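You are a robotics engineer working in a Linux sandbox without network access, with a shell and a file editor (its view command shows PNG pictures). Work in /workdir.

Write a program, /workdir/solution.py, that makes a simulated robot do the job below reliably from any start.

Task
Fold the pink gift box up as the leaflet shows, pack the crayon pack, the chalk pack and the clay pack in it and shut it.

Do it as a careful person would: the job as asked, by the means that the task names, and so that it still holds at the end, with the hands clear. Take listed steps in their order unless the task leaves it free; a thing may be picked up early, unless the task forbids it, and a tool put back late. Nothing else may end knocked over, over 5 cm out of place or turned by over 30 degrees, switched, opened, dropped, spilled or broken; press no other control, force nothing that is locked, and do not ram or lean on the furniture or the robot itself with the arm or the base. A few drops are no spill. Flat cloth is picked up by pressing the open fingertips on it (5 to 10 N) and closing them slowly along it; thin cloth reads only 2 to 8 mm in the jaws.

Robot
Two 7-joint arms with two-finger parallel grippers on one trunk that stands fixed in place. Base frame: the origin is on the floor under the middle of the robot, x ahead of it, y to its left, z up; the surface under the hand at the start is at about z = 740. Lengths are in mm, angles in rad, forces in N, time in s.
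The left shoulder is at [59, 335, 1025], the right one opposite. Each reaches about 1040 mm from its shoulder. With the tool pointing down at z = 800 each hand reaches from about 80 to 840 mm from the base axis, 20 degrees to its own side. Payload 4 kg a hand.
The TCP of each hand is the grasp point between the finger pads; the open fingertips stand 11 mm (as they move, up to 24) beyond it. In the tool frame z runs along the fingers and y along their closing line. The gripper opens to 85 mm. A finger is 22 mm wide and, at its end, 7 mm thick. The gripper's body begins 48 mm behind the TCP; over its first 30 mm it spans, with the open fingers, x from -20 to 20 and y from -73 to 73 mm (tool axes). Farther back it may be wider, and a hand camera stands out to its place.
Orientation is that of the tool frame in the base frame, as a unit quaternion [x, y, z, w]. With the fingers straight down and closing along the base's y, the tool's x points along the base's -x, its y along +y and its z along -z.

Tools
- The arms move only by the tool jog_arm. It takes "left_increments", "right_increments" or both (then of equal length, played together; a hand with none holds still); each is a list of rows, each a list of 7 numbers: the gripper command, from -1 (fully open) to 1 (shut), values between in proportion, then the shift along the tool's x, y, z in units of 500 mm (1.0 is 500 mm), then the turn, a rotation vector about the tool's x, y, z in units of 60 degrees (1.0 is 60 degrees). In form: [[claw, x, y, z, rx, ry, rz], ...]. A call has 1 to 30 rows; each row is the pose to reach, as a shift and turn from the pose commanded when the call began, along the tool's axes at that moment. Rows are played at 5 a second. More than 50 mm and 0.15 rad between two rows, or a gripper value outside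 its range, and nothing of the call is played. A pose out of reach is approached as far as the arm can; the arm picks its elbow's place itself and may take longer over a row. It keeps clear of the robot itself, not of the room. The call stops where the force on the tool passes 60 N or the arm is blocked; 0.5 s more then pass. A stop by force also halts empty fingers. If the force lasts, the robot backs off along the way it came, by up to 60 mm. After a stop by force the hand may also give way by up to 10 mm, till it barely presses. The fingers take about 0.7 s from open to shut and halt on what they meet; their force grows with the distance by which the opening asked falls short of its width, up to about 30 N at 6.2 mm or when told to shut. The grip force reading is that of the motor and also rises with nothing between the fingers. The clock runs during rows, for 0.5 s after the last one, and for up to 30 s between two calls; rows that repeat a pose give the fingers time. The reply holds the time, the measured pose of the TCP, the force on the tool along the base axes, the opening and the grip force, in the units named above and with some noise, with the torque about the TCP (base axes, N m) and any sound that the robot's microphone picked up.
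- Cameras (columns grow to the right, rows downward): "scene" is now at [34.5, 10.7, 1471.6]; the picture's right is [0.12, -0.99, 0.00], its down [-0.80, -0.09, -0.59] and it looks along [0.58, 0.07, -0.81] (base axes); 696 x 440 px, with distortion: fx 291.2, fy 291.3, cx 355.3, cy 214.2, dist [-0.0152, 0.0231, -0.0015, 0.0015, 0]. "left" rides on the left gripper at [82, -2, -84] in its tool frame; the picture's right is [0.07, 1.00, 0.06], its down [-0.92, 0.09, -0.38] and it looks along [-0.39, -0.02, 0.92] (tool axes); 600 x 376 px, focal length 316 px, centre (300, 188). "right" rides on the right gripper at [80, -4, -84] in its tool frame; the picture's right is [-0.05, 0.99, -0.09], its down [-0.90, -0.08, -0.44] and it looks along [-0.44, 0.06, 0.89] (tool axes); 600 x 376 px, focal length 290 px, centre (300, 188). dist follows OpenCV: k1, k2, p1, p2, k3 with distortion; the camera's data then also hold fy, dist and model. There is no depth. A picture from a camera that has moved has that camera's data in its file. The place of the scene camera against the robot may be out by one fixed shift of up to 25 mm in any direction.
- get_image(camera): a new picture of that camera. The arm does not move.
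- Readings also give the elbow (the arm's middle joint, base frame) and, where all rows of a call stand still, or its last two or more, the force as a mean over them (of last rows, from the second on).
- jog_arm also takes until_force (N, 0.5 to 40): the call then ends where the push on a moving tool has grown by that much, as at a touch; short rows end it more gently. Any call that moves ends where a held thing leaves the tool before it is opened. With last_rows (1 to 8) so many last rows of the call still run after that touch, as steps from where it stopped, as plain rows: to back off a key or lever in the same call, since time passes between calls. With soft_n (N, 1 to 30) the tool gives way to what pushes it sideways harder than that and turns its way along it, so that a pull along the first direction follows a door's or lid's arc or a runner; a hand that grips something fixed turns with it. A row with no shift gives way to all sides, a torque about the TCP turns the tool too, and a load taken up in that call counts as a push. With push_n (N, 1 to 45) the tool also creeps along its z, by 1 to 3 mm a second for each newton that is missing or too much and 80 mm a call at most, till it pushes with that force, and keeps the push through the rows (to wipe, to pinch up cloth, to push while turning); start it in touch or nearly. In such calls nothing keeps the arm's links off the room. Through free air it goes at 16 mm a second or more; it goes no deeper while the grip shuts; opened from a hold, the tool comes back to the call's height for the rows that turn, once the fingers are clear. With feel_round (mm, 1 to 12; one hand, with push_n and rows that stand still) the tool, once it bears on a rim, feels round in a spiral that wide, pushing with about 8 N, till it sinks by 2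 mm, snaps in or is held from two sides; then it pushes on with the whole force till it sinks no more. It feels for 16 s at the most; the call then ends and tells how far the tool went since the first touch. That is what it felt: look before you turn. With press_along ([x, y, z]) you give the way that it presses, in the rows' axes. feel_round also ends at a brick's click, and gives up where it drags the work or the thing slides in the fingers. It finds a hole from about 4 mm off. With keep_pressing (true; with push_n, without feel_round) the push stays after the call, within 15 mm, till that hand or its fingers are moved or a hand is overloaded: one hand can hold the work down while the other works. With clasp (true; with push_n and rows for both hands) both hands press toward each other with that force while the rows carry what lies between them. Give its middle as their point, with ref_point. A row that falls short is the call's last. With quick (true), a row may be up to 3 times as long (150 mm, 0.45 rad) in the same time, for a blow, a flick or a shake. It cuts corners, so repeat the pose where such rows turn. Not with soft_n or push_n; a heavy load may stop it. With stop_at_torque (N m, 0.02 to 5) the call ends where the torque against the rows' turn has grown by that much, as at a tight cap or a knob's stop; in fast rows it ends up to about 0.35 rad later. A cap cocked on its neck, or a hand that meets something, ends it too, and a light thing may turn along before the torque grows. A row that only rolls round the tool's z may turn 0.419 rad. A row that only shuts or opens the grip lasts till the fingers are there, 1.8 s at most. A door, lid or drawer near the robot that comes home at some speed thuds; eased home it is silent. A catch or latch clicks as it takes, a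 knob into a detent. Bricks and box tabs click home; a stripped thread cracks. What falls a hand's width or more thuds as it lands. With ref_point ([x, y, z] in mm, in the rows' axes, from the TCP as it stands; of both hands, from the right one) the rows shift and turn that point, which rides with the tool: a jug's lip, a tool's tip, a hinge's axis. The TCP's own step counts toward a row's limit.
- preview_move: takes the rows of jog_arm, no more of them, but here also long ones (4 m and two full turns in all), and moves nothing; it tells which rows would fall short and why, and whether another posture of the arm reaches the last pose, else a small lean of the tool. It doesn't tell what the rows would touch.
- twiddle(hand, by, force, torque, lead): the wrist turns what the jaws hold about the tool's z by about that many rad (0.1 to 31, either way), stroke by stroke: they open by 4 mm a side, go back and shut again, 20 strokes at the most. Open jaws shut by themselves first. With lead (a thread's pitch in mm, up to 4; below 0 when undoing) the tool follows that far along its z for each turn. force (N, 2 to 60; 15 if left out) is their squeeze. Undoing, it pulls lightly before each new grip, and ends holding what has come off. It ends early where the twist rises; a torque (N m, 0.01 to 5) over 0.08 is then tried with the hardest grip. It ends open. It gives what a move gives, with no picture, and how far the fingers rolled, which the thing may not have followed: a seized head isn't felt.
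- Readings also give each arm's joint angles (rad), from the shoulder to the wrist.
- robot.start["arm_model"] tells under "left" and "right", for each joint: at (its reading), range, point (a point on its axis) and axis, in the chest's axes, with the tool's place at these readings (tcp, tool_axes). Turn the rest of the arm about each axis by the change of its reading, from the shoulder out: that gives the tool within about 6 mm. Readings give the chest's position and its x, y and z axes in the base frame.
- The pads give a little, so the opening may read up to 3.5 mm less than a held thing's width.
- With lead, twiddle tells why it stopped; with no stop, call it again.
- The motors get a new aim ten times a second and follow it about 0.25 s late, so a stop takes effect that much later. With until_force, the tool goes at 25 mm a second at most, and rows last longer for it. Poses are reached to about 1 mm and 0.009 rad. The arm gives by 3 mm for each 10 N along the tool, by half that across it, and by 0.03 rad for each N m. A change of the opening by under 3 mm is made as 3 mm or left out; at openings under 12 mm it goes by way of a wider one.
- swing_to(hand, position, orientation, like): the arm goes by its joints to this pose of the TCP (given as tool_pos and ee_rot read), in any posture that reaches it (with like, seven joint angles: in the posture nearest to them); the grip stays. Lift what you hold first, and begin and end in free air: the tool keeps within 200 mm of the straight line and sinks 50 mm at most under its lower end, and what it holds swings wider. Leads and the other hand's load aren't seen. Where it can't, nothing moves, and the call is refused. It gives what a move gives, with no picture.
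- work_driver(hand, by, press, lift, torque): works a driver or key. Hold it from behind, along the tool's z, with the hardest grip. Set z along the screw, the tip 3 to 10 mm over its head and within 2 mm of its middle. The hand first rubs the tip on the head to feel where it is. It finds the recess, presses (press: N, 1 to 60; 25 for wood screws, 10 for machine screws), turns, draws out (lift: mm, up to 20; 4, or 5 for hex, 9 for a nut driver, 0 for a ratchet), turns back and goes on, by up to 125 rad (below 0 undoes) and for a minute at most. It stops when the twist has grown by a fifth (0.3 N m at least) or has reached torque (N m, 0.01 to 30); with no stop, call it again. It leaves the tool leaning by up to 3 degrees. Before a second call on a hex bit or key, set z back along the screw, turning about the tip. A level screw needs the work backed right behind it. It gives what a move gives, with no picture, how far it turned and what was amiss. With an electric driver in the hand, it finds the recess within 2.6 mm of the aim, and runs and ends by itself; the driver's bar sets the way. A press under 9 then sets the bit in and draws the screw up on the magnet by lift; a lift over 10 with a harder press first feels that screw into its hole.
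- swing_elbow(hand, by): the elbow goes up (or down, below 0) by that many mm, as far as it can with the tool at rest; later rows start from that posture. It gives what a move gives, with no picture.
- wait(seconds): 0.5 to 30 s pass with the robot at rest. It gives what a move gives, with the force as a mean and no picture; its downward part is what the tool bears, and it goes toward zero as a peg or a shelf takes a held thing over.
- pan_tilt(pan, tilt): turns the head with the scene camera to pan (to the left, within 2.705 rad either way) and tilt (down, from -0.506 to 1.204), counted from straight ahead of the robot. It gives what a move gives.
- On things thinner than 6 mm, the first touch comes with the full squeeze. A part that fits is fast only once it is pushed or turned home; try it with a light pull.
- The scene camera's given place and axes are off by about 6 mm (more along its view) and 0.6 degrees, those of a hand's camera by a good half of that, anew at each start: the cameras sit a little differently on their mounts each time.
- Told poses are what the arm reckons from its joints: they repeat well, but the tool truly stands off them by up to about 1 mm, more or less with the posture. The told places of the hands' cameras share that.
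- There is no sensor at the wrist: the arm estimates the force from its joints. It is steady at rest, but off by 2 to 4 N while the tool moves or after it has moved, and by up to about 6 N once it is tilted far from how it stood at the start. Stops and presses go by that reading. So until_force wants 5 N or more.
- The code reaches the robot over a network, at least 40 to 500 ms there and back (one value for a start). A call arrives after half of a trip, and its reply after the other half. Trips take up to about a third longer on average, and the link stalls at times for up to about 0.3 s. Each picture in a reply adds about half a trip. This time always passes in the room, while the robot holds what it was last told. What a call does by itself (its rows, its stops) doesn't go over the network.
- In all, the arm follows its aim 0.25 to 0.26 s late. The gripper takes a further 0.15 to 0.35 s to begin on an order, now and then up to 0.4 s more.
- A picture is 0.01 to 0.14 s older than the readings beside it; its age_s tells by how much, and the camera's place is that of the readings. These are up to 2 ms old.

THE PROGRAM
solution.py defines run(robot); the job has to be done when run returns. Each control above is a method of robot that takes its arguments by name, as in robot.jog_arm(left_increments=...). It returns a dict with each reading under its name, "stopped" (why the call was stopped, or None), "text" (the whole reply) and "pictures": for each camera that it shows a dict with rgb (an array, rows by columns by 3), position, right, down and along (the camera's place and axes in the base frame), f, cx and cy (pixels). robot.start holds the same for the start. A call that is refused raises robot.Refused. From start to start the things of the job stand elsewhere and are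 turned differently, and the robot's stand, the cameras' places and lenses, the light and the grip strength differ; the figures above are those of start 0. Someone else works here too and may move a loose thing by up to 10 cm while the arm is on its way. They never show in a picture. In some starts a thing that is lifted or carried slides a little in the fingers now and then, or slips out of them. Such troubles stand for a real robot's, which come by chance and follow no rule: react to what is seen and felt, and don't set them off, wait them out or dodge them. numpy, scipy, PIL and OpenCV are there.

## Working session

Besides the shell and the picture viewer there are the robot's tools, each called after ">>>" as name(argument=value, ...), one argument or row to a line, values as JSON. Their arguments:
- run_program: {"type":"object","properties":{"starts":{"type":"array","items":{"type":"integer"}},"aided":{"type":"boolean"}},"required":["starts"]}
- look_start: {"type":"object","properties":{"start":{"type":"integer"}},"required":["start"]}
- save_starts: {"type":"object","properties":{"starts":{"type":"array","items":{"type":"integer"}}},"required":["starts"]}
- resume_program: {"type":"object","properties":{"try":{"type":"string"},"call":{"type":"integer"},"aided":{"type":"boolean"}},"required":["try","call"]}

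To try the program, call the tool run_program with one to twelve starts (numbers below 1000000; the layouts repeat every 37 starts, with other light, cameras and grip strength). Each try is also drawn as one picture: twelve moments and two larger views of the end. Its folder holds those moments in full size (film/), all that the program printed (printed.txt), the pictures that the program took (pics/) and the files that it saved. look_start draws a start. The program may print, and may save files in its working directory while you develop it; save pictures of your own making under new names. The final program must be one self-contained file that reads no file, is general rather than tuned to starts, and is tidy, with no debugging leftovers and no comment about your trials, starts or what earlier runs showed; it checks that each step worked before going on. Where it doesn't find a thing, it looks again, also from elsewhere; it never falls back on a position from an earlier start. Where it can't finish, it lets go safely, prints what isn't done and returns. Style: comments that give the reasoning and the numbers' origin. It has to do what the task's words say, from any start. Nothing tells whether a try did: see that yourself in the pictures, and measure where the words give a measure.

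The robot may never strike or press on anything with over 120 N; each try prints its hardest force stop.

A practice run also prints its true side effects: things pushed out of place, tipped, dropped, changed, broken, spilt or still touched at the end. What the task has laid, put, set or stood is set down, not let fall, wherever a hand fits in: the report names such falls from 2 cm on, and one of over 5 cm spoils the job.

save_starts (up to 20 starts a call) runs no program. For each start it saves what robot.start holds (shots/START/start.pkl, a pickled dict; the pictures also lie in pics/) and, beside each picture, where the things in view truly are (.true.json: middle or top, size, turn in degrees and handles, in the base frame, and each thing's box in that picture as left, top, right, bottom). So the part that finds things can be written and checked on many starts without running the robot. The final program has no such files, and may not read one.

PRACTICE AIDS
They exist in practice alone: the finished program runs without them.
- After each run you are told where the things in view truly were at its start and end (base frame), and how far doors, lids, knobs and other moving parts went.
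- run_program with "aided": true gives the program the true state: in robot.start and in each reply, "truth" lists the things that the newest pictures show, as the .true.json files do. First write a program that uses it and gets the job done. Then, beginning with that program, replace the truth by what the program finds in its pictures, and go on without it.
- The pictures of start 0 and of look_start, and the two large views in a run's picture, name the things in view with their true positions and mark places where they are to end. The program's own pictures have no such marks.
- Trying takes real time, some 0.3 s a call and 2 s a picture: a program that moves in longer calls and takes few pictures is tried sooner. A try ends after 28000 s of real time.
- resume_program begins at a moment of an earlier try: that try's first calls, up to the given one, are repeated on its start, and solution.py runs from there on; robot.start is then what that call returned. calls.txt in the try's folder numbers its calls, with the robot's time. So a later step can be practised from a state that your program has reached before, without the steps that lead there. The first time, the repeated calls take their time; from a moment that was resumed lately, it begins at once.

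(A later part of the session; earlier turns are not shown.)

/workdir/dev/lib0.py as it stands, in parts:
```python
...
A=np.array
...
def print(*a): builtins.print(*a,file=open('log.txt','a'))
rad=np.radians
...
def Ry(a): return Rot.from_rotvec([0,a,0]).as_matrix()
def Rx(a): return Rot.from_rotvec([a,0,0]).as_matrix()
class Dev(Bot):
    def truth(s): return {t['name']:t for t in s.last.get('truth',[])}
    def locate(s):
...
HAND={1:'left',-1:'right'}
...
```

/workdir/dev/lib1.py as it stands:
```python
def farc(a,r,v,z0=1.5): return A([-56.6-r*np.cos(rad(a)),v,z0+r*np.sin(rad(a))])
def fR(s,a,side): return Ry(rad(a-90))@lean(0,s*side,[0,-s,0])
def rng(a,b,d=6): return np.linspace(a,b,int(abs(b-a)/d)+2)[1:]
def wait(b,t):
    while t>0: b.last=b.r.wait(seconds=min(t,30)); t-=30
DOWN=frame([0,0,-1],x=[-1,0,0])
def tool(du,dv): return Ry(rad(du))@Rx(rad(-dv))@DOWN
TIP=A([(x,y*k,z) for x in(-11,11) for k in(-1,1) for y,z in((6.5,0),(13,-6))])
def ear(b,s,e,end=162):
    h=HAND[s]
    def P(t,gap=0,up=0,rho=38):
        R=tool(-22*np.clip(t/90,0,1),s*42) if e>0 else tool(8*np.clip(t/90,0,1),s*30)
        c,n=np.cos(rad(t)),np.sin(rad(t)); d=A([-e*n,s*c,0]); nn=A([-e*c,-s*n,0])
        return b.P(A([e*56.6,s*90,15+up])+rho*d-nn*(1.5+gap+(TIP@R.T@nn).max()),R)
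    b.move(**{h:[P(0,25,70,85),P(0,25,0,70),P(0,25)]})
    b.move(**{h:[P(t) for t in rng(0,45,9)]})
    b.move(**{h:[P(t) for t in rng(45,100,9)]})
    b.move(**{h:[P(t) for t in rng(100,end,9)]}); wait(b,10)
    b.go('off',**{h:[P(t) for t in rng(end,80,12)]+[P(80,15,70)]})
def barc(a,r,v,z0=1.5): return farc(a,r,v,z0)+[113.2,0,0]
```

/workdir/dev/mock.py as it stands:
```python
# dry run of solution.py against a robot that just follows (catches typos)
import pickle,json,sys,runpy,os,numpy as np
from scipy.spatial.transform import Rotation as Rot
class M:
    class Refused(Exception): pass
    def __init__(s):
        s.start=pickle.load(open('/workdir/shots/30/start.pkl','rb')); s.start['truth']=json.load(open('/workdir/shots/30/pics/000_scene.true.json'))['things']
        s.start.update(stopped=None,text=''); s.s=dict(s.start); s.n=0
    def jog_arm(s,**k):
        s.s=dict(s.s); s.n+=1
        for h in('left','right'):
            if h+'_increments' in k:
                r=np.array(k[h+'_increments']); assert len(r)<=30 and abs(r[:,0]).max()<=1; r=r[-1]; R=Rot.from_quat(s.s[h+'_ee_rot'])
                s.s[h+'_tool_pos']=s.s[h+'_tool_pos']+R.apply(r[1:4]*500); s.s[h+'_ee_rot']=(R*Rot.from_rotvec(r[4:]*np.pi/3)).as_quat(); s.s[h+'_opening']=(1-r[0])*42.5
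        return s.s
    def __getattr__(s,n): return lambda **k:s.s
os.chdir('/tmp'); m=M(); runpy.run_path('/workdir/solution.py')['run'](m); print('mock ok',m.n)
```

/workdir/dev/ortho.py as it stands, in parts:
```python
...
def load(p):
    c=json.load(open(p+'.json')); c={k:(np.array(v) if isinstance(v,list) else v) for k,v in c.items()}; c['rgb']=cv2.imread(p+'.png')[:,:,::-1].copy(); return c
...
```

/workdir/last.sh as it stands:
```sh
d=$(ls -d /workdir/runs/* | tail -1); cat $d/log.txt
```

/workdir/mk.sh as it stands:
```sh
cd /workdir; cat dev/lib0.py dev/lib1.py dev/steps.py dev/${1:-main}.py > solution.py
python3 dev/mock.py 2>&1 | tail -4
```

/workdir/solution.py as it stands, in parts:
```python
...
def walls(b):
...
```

View /workdir/start0/pics/000_scene.png

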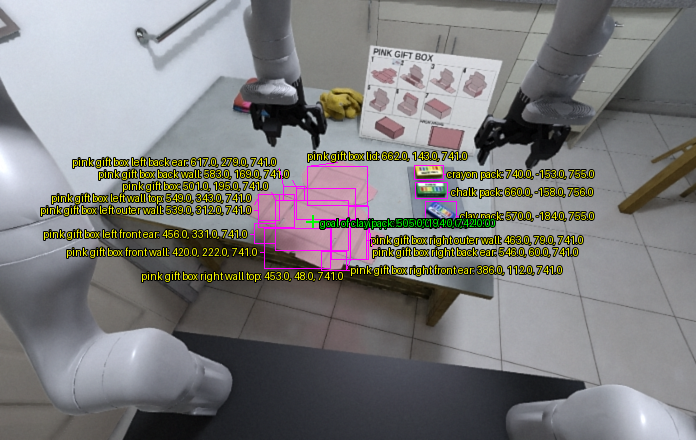

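```bash
cd /workdir
sed -n '/^def walls/,$p' runs/029_start30/solution.py; cut -c1-200 runs/029_start30/log.txt; cut -c1-80 runs/029_start30/calls.txt | head -60
```

```text
def walls(b):
    w=60; loc=(0,w/2,0); V=25; L=170.8
    RV=lambda t:fR(1,90-t,0)
    H=lean(35,-45,[0,1,0]); hold=lambda z,v=0:b.P([86,v,z],H,0,low(H))
    b.go('a',left=[b.P([-125,100,150],RV(7),w,loc)],right=[hold(150,-120)])
    b.move(left=[b.P([-122,V,10],RV(7),w,loc)],right=[hold(20)])
    b.go('z',left=[b.P([-122,V,-.5],RV(7),w,loc)],right=[hold(-17)],step=4)
    b.go('push',left=[b.P(barc(0,L-9,V,-.5),RV(7),w,loc)],step=5)
    b.go('lift',left=[b.P(barc(a,L-9,V,1),RV(7),w,loc) for a in rng(0,40,2.5)])
    b.go('rel',left=[b.P(barc(a,L+r,V,1),RV(7),w,loc) for a,r in((32,-7),(24,-5),(18,-3),(16,12))],step=8)
    b.go('in',left=[b.P([u,V,z],RV(7),w,loc) for u,z in((-125,30),(-125,4),(-101,4))],step=10)
    tip=lambda a:barc(a,L-9,V)+[0,0,-18]
    b.go('up',left=[b.P(tip(a),RV(7),w,loc) for a in rng(8,50,3)])
    b.go('up',left=[b.P(tip(a),RV(7*(90-a)/40),w,loc) for a in rng(50,89,4)])
    def G(t,dz=0,a=None,w=0):
        a=max(90,t-10) if a is None else a
        return b.P(farc(a,27,V)+[113.2*(1-np.cos(rad(t))),0,113.2*np.sin(rad(t))+dz],fR(1,a,35),w)
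    b.pb+=b.Rb[:,0]*3
    b.go('close',left=[b.P(barc(90,141,V)-[1.5,0,0],fR(1,90,35*k/5),x,(0,x/2,0)) for k,x in enumerate((52,44,36,28,18,10))]+[G(90)]*3)
    b.go('press',left=[G(t,-7) for t in rng(90,97)])
    b.go('off',right=[hold(20),hold(40,-250)])
    b.go('over',left=[G(t,-7*min(1,(150-t)/30)) for t in rng(97,130)])
    def D(t,du,dz=0): p,R,g=G(t,dz); return p-b.Rb[:,0]*du,R,g
    b.go('over',left=[D(t,8*(t-130)) for t in rng(130,145,2)])
    b.go('over',left=[D(t,120-(t-145)) for t in rng(145,152,3)])
    b.go('over',left=[D(t,120-(t-145)) for t in rng(152,160,3)]); wait(b,10); b.log('held')
    b.go('back',left=[D(t,105*(t-125)/35) for t in rng(160,125)]+[G(t,-5) for t in rng(125,70)])
    b.go('back',left=[G(t,-5*t/70) for t in rng(70,0)])
    b.go('over',left=[G(0,-3,a) for a in rng(90,143)]); wait(b,10)
    b.go('back',left=[G(0,-5,a) for a in rng(143,91)])
def nudge(b,s):
    h=HAND[s]; R=tool(25,45*s)
    b.go('behind',**{h:[b.P([20,s*190,90],R),b.P([115,s*190,60],R),b.P([105,s*70,25],R)]})
    b.go('push',**{h:[b.P([66,s*70,25],R)]},step=10)
    b.go('rel',**{h:[b.P([90,s*70,25],R),b.P([100,s*200,60],R)]},step=20)
def side1(b,s):
    h=HAND[s]; w=44; U=-3
    def P(v,z,t,w=w,f=1): return b.P([U,s*v,z],tool(0,s*t),w,(0,f*s*w/2,0))
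    go=lambda tag,W,**k:b.go(tag,**{h:W},**k)
    arc=lambda a,r:(154.5+r*np.cos(rad(a)),1+r*np.sin(rad(a)))
    go('to',[P(222,90,7),P(222,12,7)])
    go('push',[P(222,-1,7),P(205,-1,7)],step=5)
    go('lift',[P(*arc(a,50-a/20),7) for a in rng(0,60,5)])
    go('rel',[P(*arc(a,r),7) for a,r in((50,50),(40,53),(30,56),(28,72))],step=8)
    go('in',[P(222,3,7),P(200,3,7)],step=8)
    go('up',[P(arc(a,52)[0],arc(a,52)[1]-16,7) for a in rng(22,88,6)])
def side2(b,s):
    h=HAND[s]; U=-3
    def P(v,z,t,w,f=1): return b.P([U,s*v,z],tool(0,s*t),w,(0,f*s*w/2,0))
    go=lambda tag,W,**k:b.go(tag,**{h:W},**k)
    G=lambda a,w=0,up=0:P(93.3+61*np.cos(rad(a))+2,1.5+61*np.sin(rad(a))+27+up,0,w,0)
    go('close',[P(157,39,0,x) for x in(44,36,28,20,12)]+[G(10)]*3)
    go('raise',[G(a) for a in rng(10,60)])
    go('raise',[G(a) for a in rng(60,94)]); wait(b,10)
    go('back',[G(a) for a in rng(94,55)])
    go('open',[G(55,42)]*3+[G(55,42,40),P(155,120,25,42,-1),P(155,85,25,42,-1)])
    go('r1',[P(v,z,25,42,-1) for v,z in((120,90),(90,90),(70,85))],step=8)
    go('r2',[P(v,z,25,42,-1) for v,z in((60,75),(58,61))],step=6)
    go('r3',[P(96,z,t,42) for z,t in((36,18),(30,10),(26,0))],step=5)
    go('r4',[P(96,26,0,x) for x in(36,36,30,30,24,24,18,18,18)])
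    go('r5',[P(90,26,0,0,0)]*5)
    go('down',[P(90,12,0,0,0)],step=3)
    go('open',[P(90,22,0,30,0)]*5)
def run(robot):
    b=Dev(robot); b.locate(); z=b.pb[2]
    walls(b); b.locate(); b.pb[2]=z
    ear(b,-1,-1); b.go('x',right=[b.P([0,-200,80],tool(0,-42))]); ear(b,-1,1); nudge(b,-1); side1(b,-1); side2(b,-1)
a t=3.9 box[0, 0, 2] y-2 t0  |l -96.1,99.5,152.7 F-1,0,0 w60.3 |r 85.6,-112.4,158.9 F-3,-2,2 w0.0
z t=8.6 box[1, 0, 2] y-2 t0  |l -92.4,24.6,3.6 F-1,2,0 w60.3 |r 85.8,9.1,9.3 F-8,-8,28 w0.0
push t=10.2 box[2, 1, 2] y-2 t0  |l -80.3,25.7,3.7 F-7,0,1 w62.1 |r 87.4,10.2,9.1 F-6,-6,24 w0.0
lift t=14.5 box[14, 1, 35] y-2 t36 B=35 F=6 RO=2 LO=2 |l -42.6,25.5,108.6 F-9,1,3 w62.1 |r 88.9,10.3,9.3 F-5,-5,23 w0.0
rel t=17.7 box[4, 1, 11] y-2 t10 B=10 F=1 RO=2 LO=2 |l -89.6,25.0,55.7 F0,0,-0 w60.3 |r 88.9,10.3,9.1 F-6,-5,24 w0.0
in t=20.6 box[4, 2, 6] y-3 t5 F=1 B=5 LO=1 RO=1 |l -76.9,25.3,7.3 F-11,1,1 w62.4 |r 89.1,10.5,9.1 F-5,-5,23 w0.0
  STOP stopped in row 3 (left hand): the held thing left the tool; the commanded pose is now the measured one
up t=25.7 box[23, 2, 43] y-3 t47 B=47 F=5 LO=2 RO=2 |l -18.1,24.1,112.3 F-4,1,0 w60.3 |r 90.8,10.7,9.3 F-2,-4,24 w0.0
up t=28.6 box[58, 2, 58] y-3 t86 B=86 F=4 RO=1 LO=1 |l 83.4,25.2,145.9 F-2,1,-0 w59.7 |r 90.8,10.7,9.1 F-3,-4,24 w0.0
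close t=31.2 box[57, 1, 58] y-3 t89 B=88 F=2 RO=1 LO=1 |l 56.7,25.6,142.8 F1,3,-1 w3.3 |r 87.8,10.7,9.1 F-3,-5,24 w0.0
press t=32.5 box[64, 1, 58] y-3 t96 B=96 F=-5 RO=1 LO=1 |l 70.9,25.4,142.2 F-1,3,13 w2.7 |r 87.8,10.7,9.2 F-2,-4,24 w0.0
off t=35.6 box[65, -1, 58] y-3 t95 F=-5 RO=-1 B=95 |l 71.3,23.8,141.6 F0,1,14 w3.3 |r 84.9,-240.4,47.7 F-1,-2,2 w0.0
over t=37.7 box[94, 0, 46] y-2 t130 F=-9 RO=-1 B=129 |l 144.6,24.2,112.2 F1,2,6 w3.3 |r 85.1,-240.4,47.9 F0,-1,3 w0.0
over t=40.1 box[-11, 0, 40] y-2 t140 F=-4 lid=2 LO=-3 B=138 |l 52.4,23.1,94.2 F5,0,12 w3.3 |r 85.1,-240.5,47.7 F-1,-2,3 w0.0
over t=41.6 box[-6, 0, 41] y-2 t155 F=-10 lid=15 LO=-3 B=140 |l 67.6,23.8,80.0 F6,-0,12 w3.9 |r 85.0,-240.4,47.9 F-0,-2,4 w0.0
  SHORT left 15.2 0.045 [-0.227, 1.529, -0.717, 0.471, -0.028, 2.084, 1.079]
over t=43.1 box[-3, 0, 41] y-2 t166 F=-16 lid=26 LO=-2 B=140 |l 76.0,24.5,67.0 F2,-0,8 w3.9 |r 85.1,-240.4,47.8 F-1,-1,4 w0.0
held t=53.9 box[-2, 0, 41] y-2 t167 F=-18 lid=27 LO=-2 B=140 |l 76.8,24.5,66.3 F2,-0,7 w3.6 |r 85.1,-240.5,47.7 F-1,-1,4 w0.0
back t=58.0 box[30, 0, 57] y-2 t78 F=10 RO=-1 B=78 |l 17.7,24.1,130.7 F-3,0,20 w2.7 |r 84.9,-240.5,47.8 F-1,-2,3 w0.0
  SHORT left 8.2 0.022 [-0.82, 0.949, -0.869, 2.175, 0.216, 0.363, 1.576]
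back t=61.2 box[1, 1, 4] y-2 t2 F=87 B=70 |l -56.0,25.1,20.1 F1,1,1 w3.3 |r 85.1,-240.4,47.7 F-3,-3,2 w0.0
over t=63.8 box[11, 2, 5] y-2 t3 F=139 lfe=-6 LO=1 B=49 rfe=-6 |l -33.8,25.8,17.0 F-3,1,6 w2.7 |r 85.1,-240.4,47.8 F-4,-1,2 w0.0
back t=77.3 box[0, 2, 5] y-2 t3 F=88 lfe=-1 LO=1 B=63 rfe=-1 |l -55.5,25.4,23.5 F-1,-1,-2 w2.7 |r 85.1,-240.3,47.6 F-3,-1,2 w0.0
e t=89.2 box[0, 0, 5] y-2 t3 rfe=161 F=88 lfe=-1 LO=1 B=64 |l -55.5,23.1,23.3 F-1,-0,-1 w2.7 |r -31.6,-57.7,13.1 F2,-3,1 w0.0
off t=104.0 box[0, 0, 5] y-2 t3 F=88 lfe=-1 rfe=96 LO=1 B=64 |l -55.4,23.1,23.2 F0,-0,-1 w2.7 |r -23.8,-122.6,83.5 F-1,-0,2 w0.0
x t=105.6 box[0, -1, 5] y-2 t3 F=88 lfe=-1 LO=1 rfe=96 B=64 |l -55.3,23.0,23.2 F0,-1,-1 w2.7 |r 0.3,-199.0,78.8 F-3,0,4 w0.0
e t=115.0 box[1, 0, 5] y-2 t3 rbe=152 F=88 rfe=96 lfe=-1 B=75 LO=1 lid=10 |l -54.9,23.3,23.3 F1,1,-1 w3.3 |r 34.0,-58.3,13.9 F-3,-2,2 w0.0
off t=129.8 box[0, 0, 5] y-2 t3 F=88 lfe=-1 rbe=90 rfe=96 LO=1 B=74 |l -55.3,23.3,23.3 F0,1,-1 w2.7 |r 23.5,-120.2,83.6 F-1,-3,1 w0.0
behind t=134.0 box[0, -1, 5] y-2 t3 F=88 rbe=90 lfe=-1 B=74 LO=1 lid=10 rfe=96 |l -55.3,23.1,23.2 F-0,1,-1 w2.7 |r 105.4,-70.4,24.3 F-0,-1,1 w0.0
push t=135.7 box[-1, -1, 5] y-3 t3 F=88 rbe=90 lfe=-1 B=92 rfe=96 LO=1 lid=10 |l -56.3,23.0,22.7 F-2,2,-2 w3.3 |r 67.0,-71.7,24.3 F3,-3,2 w0.0
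rel t=139.1 box[0, 0, 5] y-2 t3 F=88 lfe=-1 LO=1 B=82 rfe=96 lid=10 |l -55.2,23.0,23.0 F-0,1,-2 w2.7 |r 99.9,-198.8,57.9 F-1,-3,1 w0.0
to t=141.7 box[0, 0, 5] y-2 t3 F=88 lfe=-1 LO=1 rfe=96 rbe=90 B=82 |l -55.2,23.0,23.0 F-0,2,-2 w2.7 |r -3.2,-200.1,12.8 F-2,-0,4 w43.5
push t=144.8 box[0, 2, 6] y-2 t2 RI=2 F=89 RO=-1 lfe=-1 LO=1 rfe=95 rbe=90 B=81 |l -55.3,25.4,23.0 F-1,5,-2 w2.7 |r -1.6,-188.1,2.4 F-1,-8,7 w45.9
  STOP stopped in row 3 (right hand): the held thing left the tool; the commanded pose is now the measured one
lift t=149.6 box[0, 1, 6] y-2 t3 RI=49 F=90 RT=16 RO=4 lfe=-1 rfe=95 rbe=90 LO=1 B=81 |l -55.8,23.4,22.9 F1,3,-1 w3.3 |r -3.4,-156.7,45.3 F-0,-3,2 w43.5
rel t=152.2 box[0, 0, 6] y-2 t2 F=90 RI=22 RT=4 lfe=-1 RO=2 LO=1 rfe=95 rbe=90 B=81 |l -55.7,22.0,23.1 F1,1,-1 w2.7 |r -2.7,-195.8,38.1 F-3,0,2 w43.2
in t=154.7 box[-1, 3, 7] y-2 t3 RI=20 F=91 RT=1 RO=2 lfe=-1 rfe=95 rbe=90 LO=1 B=81 |l -55.7,25.4,22.9 F-1,6,-1 w3.3 |r -1.6,-182.4,5.7 F-2,-8,6 w45.3
up t=157.9 box[0, 1, 6] y-2 t3 RI=71 F=90 RT=16 RO=8 rfe=95 rbe=90 lfe=-1 LO=1 B=80 |l -55.7,22.9,23.2 F-0,3,-1 w3.3 |r -3.0,-134.8,40.4 F-1,-3,3 w44.1
close t=160.3 box[0, 1, 6] y-2 t3 RI=70 F=90 RT=14 RO=10 lfe=-1 rfe=95 rbe=90 LO=1 B=80 |l -55.8,23.0,23.2 F-1,2,-2 w3.3 |r -2.8,-156.0,39.4 F-3,-2,3 w2.7
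raise t=163.0 box[0, 1, 6] y-2 t3 RI=30 F=90 RT=5 lfe=-1 RO=59 rfe=95 rbe=90 LO=1 B=80 |l -55.7,23.2,23.0 F-1,3,-2 w3.3 |r -2.6,-127.1,83.3 F-2,-4,5 w3.3
raise t=165.0 box[1, 1, 6] y-2 t3 RI=2 F=90 RT=1 lfe=-1 RO=91 rfe=97 rbe=92 LO=1 lid=10 B=80 |l -55.4,23.5,22.6 F-1,4,-2 w3.3 |r -2.4,-92.7,93.9 F-4,-7,8 w3.3
back t=178.1 box[0, 1, 7] y-2 t3 RI=31 F=91 RT=6 lfe=-1 RO=57 rfe=95 rbe=90 LO=1 B=80 |l -55.6,22.9,23.0 F-1,2,-1 w3.3 |r -2.6,-129.5,81.6 F-1,-1,5 w3.3
open t=180.8 box[0, 0, 6] y-2 t3 F=90 RI=45 RT=9 lfe=-1 RO=38 LO=1 rbe=90 rfe=95 B=80 |l -55.4,22.3,22.9 F0,0,-1 w3.3 |r -3.1,-173.1,77.1 F-2,-0,5 w42.0
r1 t=184.0 box[0, 0, 6] y-2 t3 RI=46 RT=11 F=90 RO=91 rfe=95 rbe=91 lfe=-1 LO=1 lid=10 B=80 |l -55.5,22.4,23.2 F-0,1,-1 w2.7 |r -2.7,-89.0,76.9 F-1,-4,2 w41.7
r2 t=186.0 box[0, 0, 6] y-2 t3 RT=17 RI=83 F=90 RO=91 rfe=95 rbe=91 lfe=-1 LO=1 B=80 lid=10 |l -55.5,22.3,23.0 F-0,1,-1 w2.7 |r -2.9,-76.3,53.1 F-2,-2,5 w42.0
r3 t=188.1 box[0, 0, 6] y-2 t3 RI=123 RT=14 RO=91 rfe=95 F=90 rbe=91 lfe=-1 B=80 LO=1 lid=10 |l -55.8,22.7,22.8 F-1,1,-1 w3.3 |r -2.5,-74.7,27.0 F-2,-1,5 w42.9
r4 t=191.3 box[0, -1, 6] y-2 t2 RI=125 RT=36 RO=90 rfe=92 F=90 rbe=90 lfe=-1 B=80 LO=1 lid=10 |l -55.6,22.2,22.9 F0,1,-1 w2.7 |r -2.6,-86.3,26.8 F-2,1,4 w20.1
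r5 t=193.7 box[0, 0, 6] y-2 t2 RT=53 RI=123 RO=90 rfe=90 F=90 rbe=90 lfe=-1 LO=1 B=81 lid=10 |l -55.7,22.8,23.1 F1,3,-1 w2.7 |r -2.2,-90.0,26.4 F-3,-2,4 w10.8
down t=196.0 box[1, 1, 6] y-2 t3 RT=59 RI=121 RO=90 rfe=90 F=90 rbe=90 lfe=-1 LO=1 B=81 lid=10 |l -55.2,23.7,21.7 F1,5,-1 w3.3 |r -1.7,-89.5,24.5 F-7,-7,24 w9.6
open t=197.8 box[0, -1, 6] y-3 t2 RI=113 RO=89 RT=47 rfe=90 F=90 rbe=89 lfe=-1 LO=1 B=81 lid=10 |l -55.7,21.8,23.0 F1,-1,-2 w3.3 |r -2.9,-88.7,22.2 F-2,1,2 w30.9
1 3.9 s jog_arm
2 5.8 s jog_arm
3 8.6 s jog_arm
4 10.2 s jog_arm
5 14.5 s jog_arm
6 17.7 s jog_arm
7 20.6 s jog_arm
8 22.3 s jog_arm
9 25.7 s jog_arm
10 28.6 s jog_arm
11 31.2 s jog_arm
12 32.5 s jog_arm
13 35.6 s jog_arm
14 37.7 s jog_arm
15 40.1 s jog_arm
16 41.6 s jog_arm
17 43.1 s jog_arm
18 53.9 s wait
19 58.0 s jog_arm
20 61.2 s jog_arm
21 63.8 s jog_arm
22 74.7 s wait
23 77.3 s jog_arm
24 82.7 s jog_arm
25 84.8 s jog_arm
26 87.0 s jog_arm
27 89.2 s jog_arm
28 100.1 s wait
29 100.4 s get_image
30 104.0 s jog_arm
31 105.6 s jog_arm
32 108.4 s jog_arm
33 110.6 s jog_arm
34 112.8 s jog_arm
35 115.0 s jog_arm
36 125.9 s wait
37 126.2 s get_image
38 129.8 s jog_arm
39 134.0 s jog_arm
40 135.7 s jog_arm
41 139.1 s jog_arm
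42 141.7 s jog_arm
43 144.8 s jog_arm
44 146.5 s jog_arm
45 149.6 s jog_arm
46 152.2 s jog_arm
47 154.7 s jog_arm
48 157.9 s jog_arm
49 160.3 s jog_arm
50 163.0 s jog_arm
51 165.0 s jog_arm
52 175.9 s wait
53 178.1 s jog_arm
54 180.8 s jog_arm
55 184.0 s jog_arm
56 186.0 s jog_arm
57 188.1 s jog_arm
58 191.3 s jog_arm
59 193.7 s jog_arm
60 196.0 s jog_arm
```

```bash
cd /workdir && python3 - <<'E'
import json,glob
for f in glob.glob('shots/30/pics/*scene.true.json'):
    d=json.load(open(f)); d=d if isinstance(d,list) else d.get('things',d)
    for t in d:
        if t['name']=='pink gift box': print(t)
E
cat > dev/t1.py <<'E'
def side(b,s):
    h=HAND[s]; w=42; U=0
    def P(v,z,t,w=w,f=1): return b.P([U,s*v,z],tool(0,s*t),w,(0,f*s*w/2,0))
    go=lambda tag,W,**k:b.go(tag,**{h:W},**k)
    arc=lambda a,r,dv=0,dz=0:(93.3+r*np.cos(rad(a))+dv,1+r*np.sin(rad(a))+dz)
    go('',[P(222,90,7),P(222,12,7)])
    go('push',[P(222,-1,7),P(206,-1,7)],step=5)
    go('lift',[P(*arc(a,113),7) for a in rng(0,15,2.5)])
    go('lift',[P(*arc(a,113),7) for a in rng(15,30,2.5)])
    go('lift',[P(*arc(a,113),7) for a in rng(30,55,2.5)])
    go('rel',[P(*arc(a,r),7) for a,r in((45,114),(38,115),(30,117),(28,135))],step=8)
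    go('in',[P(260,75,7),P(225,25,25,42,-1)])
    go('up',[P(*arc(a,119,8,-20),25,42,-1) for a in rng(22,60,6)])
    go('up',[P(*arc(a,119,8,-20),25,42,-1) for a in rng(60,90,6)])
    go('r1',[P(v,z,25,42,-1) for v,z in((90,96),(80,91))],step=8)
    go('r1',[P(v,z,25,42,-1) for v,z in((70,85),(60,75))],step=8)
    go('r2',[P(58,61,25,42,-1)],step=6)
    go('r3',[P(96,36,18)],step=5)
    go('r3',[P(96,30,10)],step=5)
    go('r3',[P(96,26,0)],step=5)
    go('r4',[P(96,26,0,x) for x in(36,36,30,30,24,24,18,18,18)])
    go('r5',[P(90,26,0,0,0)]*5)
    go('open',[P(90,26,0,30,0)]*5)
def run(robot):
    b=Dev(robot); b.locate(); print(b.pb); b.pb[2]=b.truth()['pink gift box']['centre'][2]-5; print(b.pb)
    p,R=b.cmd['left']; b.go('dn',left=[(p-[0,0,9],R,1)])
    b.locate(); print(b.pb)
    side(b,-1)
E
sh mk.sh t1
```

```text
{'name': 'pink gift box', 'centre': [450.0, 192.0, 745.0], 'size': [186.0, 113.0, 3.0], 'yaw': -92.0, 'tilt': 0, 'foot_top_z': [743.0, 746.0], 'box': [254, 236, 331, 278]}
mock ok 19
```

>>> resume_program(
  try="029_start30",
  call=41,
  aided=true,
)

```text
start 30: the program ran to its end; ended at 178 s after 19 calls; force stops 0; side effects: gift box front is still touched; picture: runs/035_start30/film.png
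truly, at the start (base frame, mm): pink gift box middle [450.0, 192.0, 745.0], turned -92.0 degrees; crayon pack middle [746.0, -181.0, 758.0], turned 84.0 degrees; pink gift box inside top [454.0, 192.0, 746.0], turned -92.0 degrees; chalk pack middle [667.0, -203.0, 761.0], turned -95.0 degrees; clay pack middle [593.0, -215.0, 759.0], turned -42.0 degrees; orange paint bottle middle [447.0, -338.0, 806.0], turned -78.0 degrees; gift board middle [678.0, -205.0, 746.0], turned 104.0 degrees; pink gift box front wall middle [365.0, 195.0, 745.0], turned to 0.0 degrees (shut 90.0, open 0.0); pink gift box right inner wall middle [443.0, 5.0, 745.0], turned to 0.0 degrees (shut 90.0, open 0.0); pink gift box right outer wall middle [446.0, 69.0, 745.0], turned to -0.0 degrees (shut 90.0, open 0.0); pink gift box back wall middle [536.0, 189.0, 745.0], turned to -0.0 degrees (shut 90.0, open 0.0); pink gift box right front ear middle [362.0, 80.0, 745.0], turned to -0.0 degrees (shut 90.0, open 0.0); pink gift box right wall top middle [444.0, 37.0, 745.0], turned to 0.0 degrees (shut 90.0, open 0.0); pink gift box left outer wall middle [455.0, 314.0, 745.0], turned to -0.0 degrees (shut 90.0, open 0.0); pink gift box left front ear middle [371.0, 310.0, 745.0], turned to -0.0 degrees (shut 90.0, open 0.0); pink gift box right back ear middle [530.0, 74.0, 745.0], turned to 0.0 degrees (shut 90.0, open 0.0)
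truly, at the end (base frame, mm): pink gift box middle [454.0, 195.0, 745.0], turned -92.0 degrees; crayon pack middle [746.0, -181.0, 758.0], turned 84.0 degrees; pink gift box inside top [458.0, 194.0, 746.0], turned -92.0 degrees; chalk pack middle [667.0, -203.0, 761.0], turned -95.0 degrees; clay pack middle [593.0, -215.0, 759.0], turned -42.0 degrees; pink gift box front wall middle [398.0, 197.0, 773.0], turned to 91.2 degrees (shut 90.0, open 0.0); pink gift box right front ear middle [419.0, 105.0, 772.0], turned to 88.0 degrees (shut 90.0, open 0.0); pink gift box right back ear middle [486.0, 103.0, 776.0], turned to 88.1 degrees (shut 90.0, open 0.0); pink gift box right outer wall middle [449.0, 72.0, 745.0], turned to 0.9 degrees (shut 90.0, open 0.0); pink gift box left front ear middle [402.0, 311.0, 772.0], turned to -1.0 degrees (shut 90.0, open 0.0); pink gift box right wall top middle [448.0, 40.0, 746.0], turned to 0.0 degrees (shut 90.0, open 0.0); pink gift box right lid wing middle [513.0, 89.0, 858.0], turned to 0.1 degrees (shut 90.0, open 0.0); pink gift box right inner wall middle [447.0, 8.0, 746.0], turned to 0.2 degrees (shut 90.0, open 0.0); pink gift box left outer wall middle [458.0, 317.0, 745.0], turned to 0.6 degrees (shut 90.0, open 0.0); pink gift box back wall middle [514.0, 192.0, 773.0], turned to 81.7 degrees (shut 90.0, open 0.0); pink gift box lid middle [516.0, 192.0, 857.0], turned to 10.4 degrees (shut 90.0, open 0.0)
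truly, parts that move: pink gift box front wall turns from 90 (shut) to 0 (open) degrees: 0 at the start, -18 to 138.8 on the way, 91.2 at the end; pink gift box right inner wall turns from 90 (shut) to 0 (open) degrees: 0 at the start, 0 to 8.5 on the way, 0.2 at the end; pink gift box right outer wall turns from 90 (shut) to 0 (open) degrees: -0 at the start, -0.9 to 5.8 on the way, 0.9 at the end; pink gift box back wall turns from 90 (shut) to 0 (open) degrees: -0 at the start, -0 to 140.1 on the way, 81.7 at the end; pink gift box right front ear turns from 90 (shut) to 0 (open) degrees: -0 at the start, -8.2 to 160.9 on the way, 88 at the end; pink gift box right wall top turns from 90 (shut) to 0 (open) degrees: 0 at the start, 0 to 9 on the way, 0 at the end; pink gift box left outer wall turns from 90 (shut) to 0 (open) degrees: -0 at the start, -3.2 to 2.3 on the way, 0.6 at the end; pink gift box left front ear turns from 90 (shut) to 0 (open) degrees: -0 at the start, -8.2 to -0 on the way, -1 at the end
```

```bash
cd /workdir && sh last.sh | cut -c1-230
```

```text
[453.35660086 193.69211586 744.75      ]
[453.35660086 193.69211586 743.        ]
dn t=140.1 box[0, 0, 2] y-2 t0 F=91 B=82 rfe=96 lid=10 |l -55.4,23.6,16.5 F1,2,5 w2.7 |r 100.5,-198.6,58.4 F-1,-3,1 w0.0
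[453.40676392 193.94024715 743.25      ]
push t=145.1 box[0, 1, 2] y-2 t0 F=91 rbe=90 rfe=95 B=82 |l -55.5,24.6,16.0 F0,4,6 w2.7 |r 0.6,-190.5,2.7 F-2,-8,5 w43.5
lift t=147.4 box[0, 1, 2] y-2 t0 RI=8 F=91 RT=9 RO=6 rbe=90 rfe=95 B=82 |l -55.5,25.0,15.9 F-0,5,5 w2.7 |r 0.7,-185.2,32.6 F-2,-4,2 w42.9
lift t=149.8 box[1, 1, 2] y-2 t0 F=91 rbe=90 rfe=95 B=82 |l -55.3,24.6,15.9 F0,4,5 w2.7 |r 0.3,-170.4,60.2 F-3,0,2 w41.7
lift t=152.8 box[1, 1, 2] y-2 t0 F=91 rbe=90 rfe=95 B=82 |l -55.2,24.6,16.0 F0,3,5 w2.7 |r 0.0,-137.5,97.2 F-2,-0,0 w41.7
rel t=155.8 box[1, 1, 2] y-2 t0 F=91 B=82 rbe=90 rfe=95 |l -55.2,24.5,16.0 F0,4,5 w2.7 |r 0.6,-192.8,67.7 F-1,3,0 w41.7
in t=157.7 box[1, 1, 2] y-2 t0 F=91 B=82 rfe=95 lid=10 |l -55.3,24.4,15.9 F0,4,4 w2.7 |r -0.6,-243.8,17.3 F-1,1,3 w41.7
up t=159.9 box[1, 1, 2] y-2 t0 F=91 B=82 rbe=90 rfe=95 |l -55.3,24.4,15.9 F1,3,5 w2.7 |r -0.1,-180.3,75.9 F-3,-2,1 w41.7
up t=162.7 box[1, 1, 2] y-2 t0 F=91 rbe=90 rfe=95 B=82 |l -55.2,24.3,15.9 F0,3,4 w2.7 |r 1.0,-121.5,92.1 F-2,-1,3 w41.7
r1 t=164.4 box[1, 1, 2] y-2 t0 F=91 rbe=90 rfe=95 B=82 lid=10 |l -55.2,24.3,15.9 F0,3,4 w2.7 |r 0.0,-100.4,83.4 F-2,-1,3 w41.7
r1 t=166.0 box[1, 1, 2] y-2 t0 F=91 rbe=90 rfe=95 lid=10 B=82 |l -55.2,24.3,15.9 F1,3,4 w2.7 |r 0.2,-80.1,66.8 F-2,-3,3 w41.7
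r2 t=167.4 box[1, 1, 2] y-2 t0 F=91 rbe=90 rfe=95 lid=10 B=82 |l -55.2,24.3,15.9 F1,3,4 w2.7 |r 0.9,-77.9,53.4 F-2,-2,3 w41.7
r3 t=168.8 box[1, 1, 2] y-2 t0 F=91 rfe=95 rbe=90 B=82 lid=10 |l -55.2,24.3,15.9 F1,3,5 w2.7 |r 0.5,-77.1,43.5 F-4,-0,2 w41.7
r3 t=170.1 box[1, 1, 2] y-2 t0 F=91 rfe=95 rbe=90 B=82 lid=10 |l -55.2,24.2,15.9 F1,3,5 w2.7 |r 0.6,-75.9,35.1 F-3,-0,2 w41.7
r3 t=171.5 box[1, 1, 2] y-2 t0 F=91 rfe=95 rbe=90 B=82 lid=10 |l -55.2,24.2,15.9 F1,3,5 w2.7 |r 0.3,-76.4,27.0 F-1,-0,2 w41.7
r4 t=174.1 box[1, 1, 2] y-2 t0 F=91 rfe=95 rbe=90 B=82 lid=10 |l -55.2,24.2,15.9 F1,3,4 w2.7 |r 0.6,-87.7,27.2 F-2,1,3 w18.0
r5 t=175.9 box[1, 1, 2] y-2 t0 F=91 rfe=88 rbe=88 B=82 lid=10 |l -55.2,24.1,15.9 F1,2,4 w2.7 |r 0.4,-91.1,26.7 F-3,4,0 w3.3
open t=178.2 box[1, 1, 2] y-2 t0 F=91 rfe=88 rbe=88 B=82 lid=10 |l -55.2,24.1,15.9 F1,2,4 w2.7 |r 0.3,-91.0,27.3 F-3,3,1 w30.0
```

```bash
cd /workdir
cat > dev/t1.py <<'E'
def side(b,s):
    h=HAND[s]; o=HAND[-s]; w=42
    def P(v,z,t,w=w,f=1,U=0): return b.P([U,s*v,z],tool(0,s*t),w,(0,f*s*w/2,0))
    def Q(v,z,t,w,y,d,U=0): return b.P([U,s*v,z],tool(0,s*t),w,(0,-s*(w/2+y),-d))
    go=lambda tag,W,**k:b.go(tag,**{h:W},**k)
    arc=lambda a,r,dv=0,dz=0:(93.3+r*np.cos(rad(a))+dv,1+r*np.sin(rad(a))+dz)
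    p0,R0=b.cmd[o]; piv=b.pb+b.Rb@A([56.6,0,1.5])
    def T(t): M=b.Rb@Ry(rad(t))@b.Rb.T; return (piv+M@(p0-piv),M@R0,1)
    go('',[Q(240,70,40,0,13,16,-25),Q(235,27,40,0,13,16,-25)])
    b.go('tilt',**{o:[T(t) for t in rng(0,28)]})
    go('in',[Q(*arc(13,119),40,0,13,16,-25)],step=10)
    b.go('flat',**{o:[T(t) for t in rng(28,0)]})
    go('up',[Q(*arc(a,119),40,0,13,16,-25*(50-a)/37) for a in rng(13,50,6)])
    go('up',[Q(*arc(a,107),40-(a-50)*15/40,0,13,6) for a in rng(50,90,6)])
    go('open',[Q(94,107-x/6,25,x,13,6) for x in (8,16,24,32,42,42)])
    go('r1',[P(v,z,25,42,-1) for v,z in((90,96),(80,91))],step=8)
    go('r1',[P(v,z,25,42,-1) for v,z in((70,85),(60,75))],step=8)
    go('r2',[P(58,61,25,42,-1)],step=6)
    go('r3',[P(96,36,18)],step=5)
    go('r3',[P(96,30,10)],step=5)
    go('r3',[P(96,26,0)],step=5)
    go('r4',[P(96,26,0,x) for x in(36,36,30,30,24,24,18,18,18)])
    go('r5',[P(90,26,0,0,0)]*5)
    go('open',[P(90,26,0,30,0)]*5)
def run(robot):
    b=Dev(robot); b.locate()
    p,R=b.cmd['left']; b.go('dn',left=[(p-[0,0,9],R,1)])
    b.locate(); b.pb[2]=743.2
    side(b,-1)
E
sh mk.sh t1
```

```text
mock ok 17
```

>>> resume_program(
  try="029_start30",
  call=41,
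  aided=true,
)

```text
start 30: the program ran to its end; ended at 171 s after 17 calls; force stops 0; side effects: gift box front is still touched; gift box right inner is still touched; picture: runs/036_start30/film.png
truly, at the start (base frame, mm): pink gift box middle [450.0, 192.0, 745.0], turned -92.0 degrees; crayon pack middle [746.0, -181.0, 758.0], turned 84.0 degrees; pink gift box inside top [454.0, 192.0, 746.0], turned -92.0 degrees; chalk pack middle [667.0, -203.0, 761.0], turned -95.0 degrees; clay pack middle [593.0, -215.0, 759.0], turned -42.0 degrees; orange paint bottle middle [447.0, -338.0, 806.0], turned -78.0 degrees; gift board middle [678.0, -205.0, 746.0], turned 104.0 degrees; pink gift box front wall middle [365.0, 195.0, 745.0], turned to 0.0 degrees (shut 90.0, open 0.0); pink gift box right inner wall middle [443.0, 5.0, 745.0], turned to 0.0 degrees (shut 90.0, open 0.0); pink gift box right outer wall middle [446.0, 69.0, 745.0], turned to -0.0 degrees (shut 90.0, open 0.0); pink gift box back wall middle [536.0, 189.0, 745.0], turned to -0.0 degrees (shut 90.0, open 0.0); pink gift box right front ear middle [362.0, 80.0, 745.0], turned to -0.0 degrees (shut 90.0, open 0.0); pink gift box right wall top middle [444.0, 37.0, 745.0], turned to 0.0 degrees (shut 90.0, open 0.0); pink gift box left outer wall middle [455.0, 314.0, 745.0], turned to -0.0 degrees (shut 90.0, open 0.0); pink gift box left front ear middle [371.0, 310.0, 745.0], turned to -0.0 degrees (shut 90.0, open 0.0); pink gift box right back ear middle [530.0, 74.0, 745.0], turned to 0.0 degrees (shut 90.0, open 0.0)
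truly, at the end (base frame, mm): pink gift box middle [453.0, 191.0, 745.0], turned -93.0 degrees; crayon pack middle [746.0, -181.0, 758.0], turned 84.0 degrees; pink gift box inside top [457.0, 191.0, 746.0], turned -93.0 degrees; chalk pack middle [667.0, -203.0, 761.0], turned -95.0 degrees; clay pack middle [593.0, -215.0, 759.0], turned -42.0 degrees; pink gift box right wall top middle [449.0, 99.0, 805.0], turned to 47.1 degrees (shut 90.0, open 0.0); pink gift box right inner wall middle [450.0, 113.0, 781.0], turned to 109.4 degrees (shut 90.0, open 0.0); pink gift box right outer wall middle [449.0, 97.0, 774.0], turned to 89.3 degrees (shut 90.0, open 0.0); pink gift box front wall middle [397.0, 193.0, 773.0], turned to 90.7 degrees (shut 90.0, open 0.0); pink gift box right front ear middle [418.0, 103.0, 772.0], turned to 92.2 degrees (shut 90.0, open 0.0); pink gift box right back ear middle [487.0, 99.0, 777.0], turned to 89.3 degrees (shut 90.0, open 0.0); pink gift box left front ear middle [402.0, 308.0, 772.0], turned to -1.0 degrees (shut 90.0, open 0.0); pink gift box right lid wing middle [517.0, 85.0, 857.0], turned to 0.1 degrees (shut 90.0, open 0.0); pink gift box back wall middle [515.0, 188.0, 773.0], turned to 78.7 degrees (shut 90.0, open 0.0); pink gift box lid middle [522.0, 188.0, 856.0], turned to 10.4 degrees (shut 90.0, open 0.0); pink gift box left back ear middle [520.0, 303.0, 772.0], turned to 0.0 degrees (shut 90.0, open 0.0)
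truly, parts that move: pink gift box front wall turns from 90 (shut) to 0 (open) degrees: 0 at the start, 0 to 92.2 on the way, 90.7 at the end; pink gift box right inner wall turns from 90 (shut) to 0 (open) degrees: 0 at the start, 0 to 113.6 on the way, 109.4 at the end; pink gift box right outer wall turns from 90 (shut) to 0 (open) degrees: -0 at the start, -0 to 90.6 on the way, 89.3 at the end; pink gift box back wall turns from 90 (shut) to 0 (open) degrees: -0 at the start, -0 to 82.2 on the way, 78.7 at the end; pink gift box right front ear turns from 90 (shut) to 0 (open) degrees: -0 at the start, -0 to 96.5 on the way, 92.2 at the end; pink gift box right wall top turns from 90 (shut) to 0 (open) degrees: 0 at the start, 0 to 65.5 on the way, 47.1 at the end; pink gift box left outer wall turns from 90 (shut) to 0 (open) degrees: -0 at the start, -0 to 0.7 on the way, 0.6 at the end; pink gift box left front ear turns from 90 (shut) to 0 (open) degrees: -0 at the start, -1 to -0 on the way, -1 at the end
```

```bash
cd /workdir && sh last.sh | cut -c1-230
```

```text
dn t=140.1 box[0, 0, 0] y-2 t0 F=91 B=82 rfe=96 lid=10 |l -55.4,23.6,14.8 F1,2,5 w2.7 |r 100.5,-198.6,56.7 F-1,-3,1 w0.0
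tilt t=144.9 box[6, 0, 28] y-2 t27 F=92 B=76 rfe=95 lid=10 |l -36.6,23.7,65.8 F-0,0,-2 w2.7 |r -24.7,-235.6,8.1 F-1,-2,4 w0.0
in t=146.4 box[6, -1, 28] y-2 t27 F=92 B=76 rfe=95 lid=10 |l -36.6,23.3,65.9 F0,-0,-3 w2.7 |r -24.7,-209.4,7.8 F-2,-1,1 w0.0
flat t=148.2 box[1, 0, 2] y-2 t0 F=91 RI=5 RT=5 RO=10 B=76 rfe=95 rbe=90 |l -55.4,23.0,16.7 F-0,0,3 w3.3 |r -24.9,-210.1,8.1 F-1,-2,1 w0.0
up t=150.4 box[1, 0, 2] y-1 t0 F=91 RI=8 RT=9 RO=42 rbe=90 rfe=95 B=76 |l -54.9,23.1,16.7 F0,0,3 w3.3 |r 0.2,-170.4,73.1 F-4,-2,1 w0.0
up t=152.7 box[1, 0, 2] y-2 t0 RI=6 F=91 RT=7 RO=83 rbe=90 rfe=95 B=76 |l -55.1,23.1,16.7 F0,1,4 w3.3 |r 0.7,-103.2,98.2 F-2,-2,2 w0.0
open t=154.7 box[1, 0, 2] y-2 t0 F=91 RI=5 RT=5 RO=85 rbe=90 rfe=95 B=76 |l -55.1,23.1,16.7 F0,1,3 w3.3 |r 1.0,-123.2,81.0 F-2,-1,4 w42.0
r1 t=156.4 box[1, 0, 2] y-2 t0 RI=13 F=91 RT=15 RO=91 rbe=91 rfe=95 B=76 lid=10 |l -55.1,23.1,16.7 F0,1,3 w3.3 |r 0.8,-99.9,83.7 F-0,-3,4 w42.0
r1 t=158.0 box[1, 0, 2] y-2 t0 RT=52 RI=13 F=91 RO=91 rfe=95 rbe=96 lid=10 B=76 |l -55.1,23.1,16.7 F0,1,3 w3.3 |r 0.3,-80.3,67.2 F-1,-4,4 w42.0
r2 t=159.4 box[1, 0, 2] y-2 t0 RT=66 RI=21 F=91 RO=91 rfe=95 rbe=99 B=76 lid=10 |l -55.1,23.1,16.7 F0,0,3 w3.3 |r 0.3,-77.7,54.9 F-1,-2,8 w42.3
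r3 t=160.7 box[1, 0, 2] y-2 t0 RT=62 RI=46 F=91 RO=91 rfe=96 rbe=99 B=76 lid=10 |l -55.1,23.1,16.7 F0,0,2 w3.3 |r 0.9,-75.8,46.3 F-4,-1,7 w42.3
r3 t=161.9 box[1, 0, 2] y-2 t0 RT=56 RI=69 RO=90 F=91 rfe=96 rbe=96 B=76 lid=10 |l -55.1,23.1,16.6 F1,-0,3 w3.3 |r 0.9,-74.9,36.3 F1,-0,4 w42.3
r3 t=163.2 box[1, 0, 2] y-2 t0 RI=83 RT=54 RO=90 F=91 rfe=96 rbe=93 B=76 lid=10 |l -55.1,23.1,16.6 F0,0,3 w3.3 |r 1.2,-75.5,28.9 F-2,0,6 w42.3
r4 t=165.8 box[0, -3, 2] y-2 t0 RT=45 RI=110 RO=89 F=91 rfe=94 rbe=89 B=77 lid=10 |l -55.3,21.1,16.4 F2,-2,3 w2.7 |r -0.3,-85.8,27.3 F-3,6,2 w24.0
r5 t=167.7 box[0, -4, 2] y-3 t0 RT=45 RI=114 RO=89 F=91 rfe=93 rbe=89 B=78 lid=10 |l -55.4,20.1,16.6 F2,-4,2 w3.3 |r -0.9,-87.6,27.1 F-3,8,2 w21.6
open t=170.7 box[0, -3, 2] y-3 t0 RT=47 RI=110 RO=89 F=91 rfe=92 rbe=89 B=79 lid=10 |l -55.6,20.6,16.5 F2,-3,2 w3.3 |r 0.3,-90.8,27.7 F-1,4,3 w30.9
```

```bash
cd /workdir
python3 - <<'E'
s=open('dev/t1.py').read()
s=s.replace("piv=b.pb+b.Rb@A([56.6,0,1.5])","piv=b.pb+b.Rb@A([0,-s*120,1.5])").replace("M=b.Rb@Ry(rad(t))@b.Rb.T","M=b.Rb@Rx(rad(-s*t))@b.Rb.T").replace("rng(0,28)","rng(0,9,2)").replace("rng(28,0)","rng(9,0,2)").replace(",-25*(50-a)/37","").replace(",-25)",")")
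s=s.replace("    go('open',[P(90,26,0,30,0)]*5)","    go('down',[P(90,16,0,0,0)],step=3)\n    go('open',[P(90,26,0,30,0)]*5)")
open('dev/t1.py','w').write(s)
E
sh mk.sh t1
```

```text
mock ok 18
```

>>> resume_program(
  try="029_start30",
  call=41,
  aided=true,
)

```text
start 30: the program ran to its end; ended at 173 s after 18 calls; force stops 0; side effects: gift box is still touched; gift box front is still touched; picture: runs/037_start30/film.png
truly, at the start (base frame, mm): pink gift box middle [450.0, 192.0, 745.0], turned -92.0 degrees; crayon pack middle [746.0, -181.0, 758.0], turned 84.0 degrees; pink gift box inside top [454.0, 192.0, 746.0], turned -92.0 degrees; chalk pack middle [667.0, -203.0, 761.0], turned -95.0 degrees; clay pack middle [593.0, -215.0, 759.0], turned -42.0 degrees; orange paint bottle middle [447.0, -338.0, 806.0], turned -78.0 degrees; gift board middle [678.0, -205.0, 746.0], turned 104.0 degrees; pink gift box front wall middle [365.0, 195.0, 745.0], turned to 0.0 degrees (shut 90.0, open 0.0); pink gift box right inner wall middle [443.0, 5.0, 745.0], turned to 0.0 degrees (shut 90.0, open 0.0); pink gift box right outer wall middle [446.0, 69.0, 745.0], turned to -0.0 degrees (shut 90.0, open 0.0); pink gift box back wall middle [536.0, 189.0, 745.0], turned to -0.0 degrees (shut 90.0, open 0.0); pink gift box right front ear middle [362.0, 80.0, 745.0], turned to -0.0 degrees (shut 90.0, open 0.0); pink gift box right wall top middle [444.0, 37.0, 745.0], turned to 0.0 degrees (shut 90.0, open 0.0); pink gift box left outer wall middle [455.0, 314.0, 745.0], turned to -0.0 degrees (shut 90.0, open 0.0); pink gift box left front ear middle [371.0, 310.0, 745.0], turned to -0.0 degrees (shut 90.0, open 0.0);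 pink gift box right back ear middle [530.0, 74.0, 745.0], turned to 0.0 degrees (shut 90.0, open 0.0)
truly, at the end (base frame, mm): pink gift box middle [454.0, 194.0, 748.0], turned -92.0 degrees; crayon pack middle [746.0, -181.0, 758.0], turned 84.0 degrees; pink gift box inside top [458.0, 194.0, 749.0], turned -92.0 degrees; chalk pack middle [667.0, -203.0, 761.0], turned -95.0 degrees; clay pack middle [593.0, -215.0, 759.0], turned -42.0 degrees; pink gift box right front ear middle [419.0, 105.0, 779.0], turned to 89.0 degrees (shut 90.0, open 0.0); pink gift box front wall middle [398.0, 196.0, 780.0], turned to 87.9 degrees (shut 90.0, open 0.0); pink gift box right back ear middle [488.0, 102.0, 779.0], turned to 89.2 degrees (shut 90.0, open 0.0); pink gift box right outer wall middle [449.0, 71.0, 749.0], turned to -0.4 degrees (shut 90.0, open 0.0); pink gift box right wall top middle [447.0, 39.0, 749.0], turned to -0.7 degrees (shut 90.0, open 0.0); pink gift box left front ear middle [402.0, 311.0, 778.0], turned to -1.0 degrees (shut 90.0, open 0.0); pink gift box right lid wing middle [522.0, 88.0, 858.0], turned to 0.1 degrees (shut 90.0, open 0.0); pink gift box right inner wall middle [446.0, 7.0, 748.0], turned to -0.8 degrees (shut 90.0, open 0.0); pink gift box back wall middle [517.0, 191.0, 774.0], turned to 79.6 degrees (shut 90.0, open 0.0); pink gift box lid middle [526.0, 191.0, 857.0], turned to 10.4 degrees (shut 90.0, open 0.0); pink gift box left back ear middle [521.0, 306.0, 771.0], turned to 0.0 degrees (shut 90.0, open 0.0)
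truly, parts that move: pink gift box front wall turns from 90 (shut) to 0 (open) degrees: 0 at the start, 0 to 91.2 on the way, 87.9 at the end; pink gift box right inner wall turns from 90 (shut) to 0 (open) degrees: 0 at the start, -2.3 to 0 on the way, -0.8 at the end; pink gift box right outer wall turns from 90 (shut) to 0 (open) degrees: -0 at the start, -6.8 to -0 on the way, -0.4 at the end; pink gift box back wall turns from 90 (shut) to 0 (open) degrees: -0 at the start, -0 to 82.2 on the way, 79.6 at the end; pink gift box right front ear turns from 90 (shut) to 0 (open) degrees: -0 at the start, -0 to 95.5 on the way, 89 at the end; pink gift box right wall top turns from 90 (shut) to 0 (open) degrees: 0 at the start, -2.8 to 0 on the way, -0.7 at the end; pink gift box left outer wall turns from 90 (shut) to 0 (open) degrees: -0 at the start, -0 to 2.4 on the way, 1.1 at the end; pink gift box left front ear turns from 90 (shut) to 0 (open) degrees: -0 at the start, -1 to -0 on the way, -1 at the end
```

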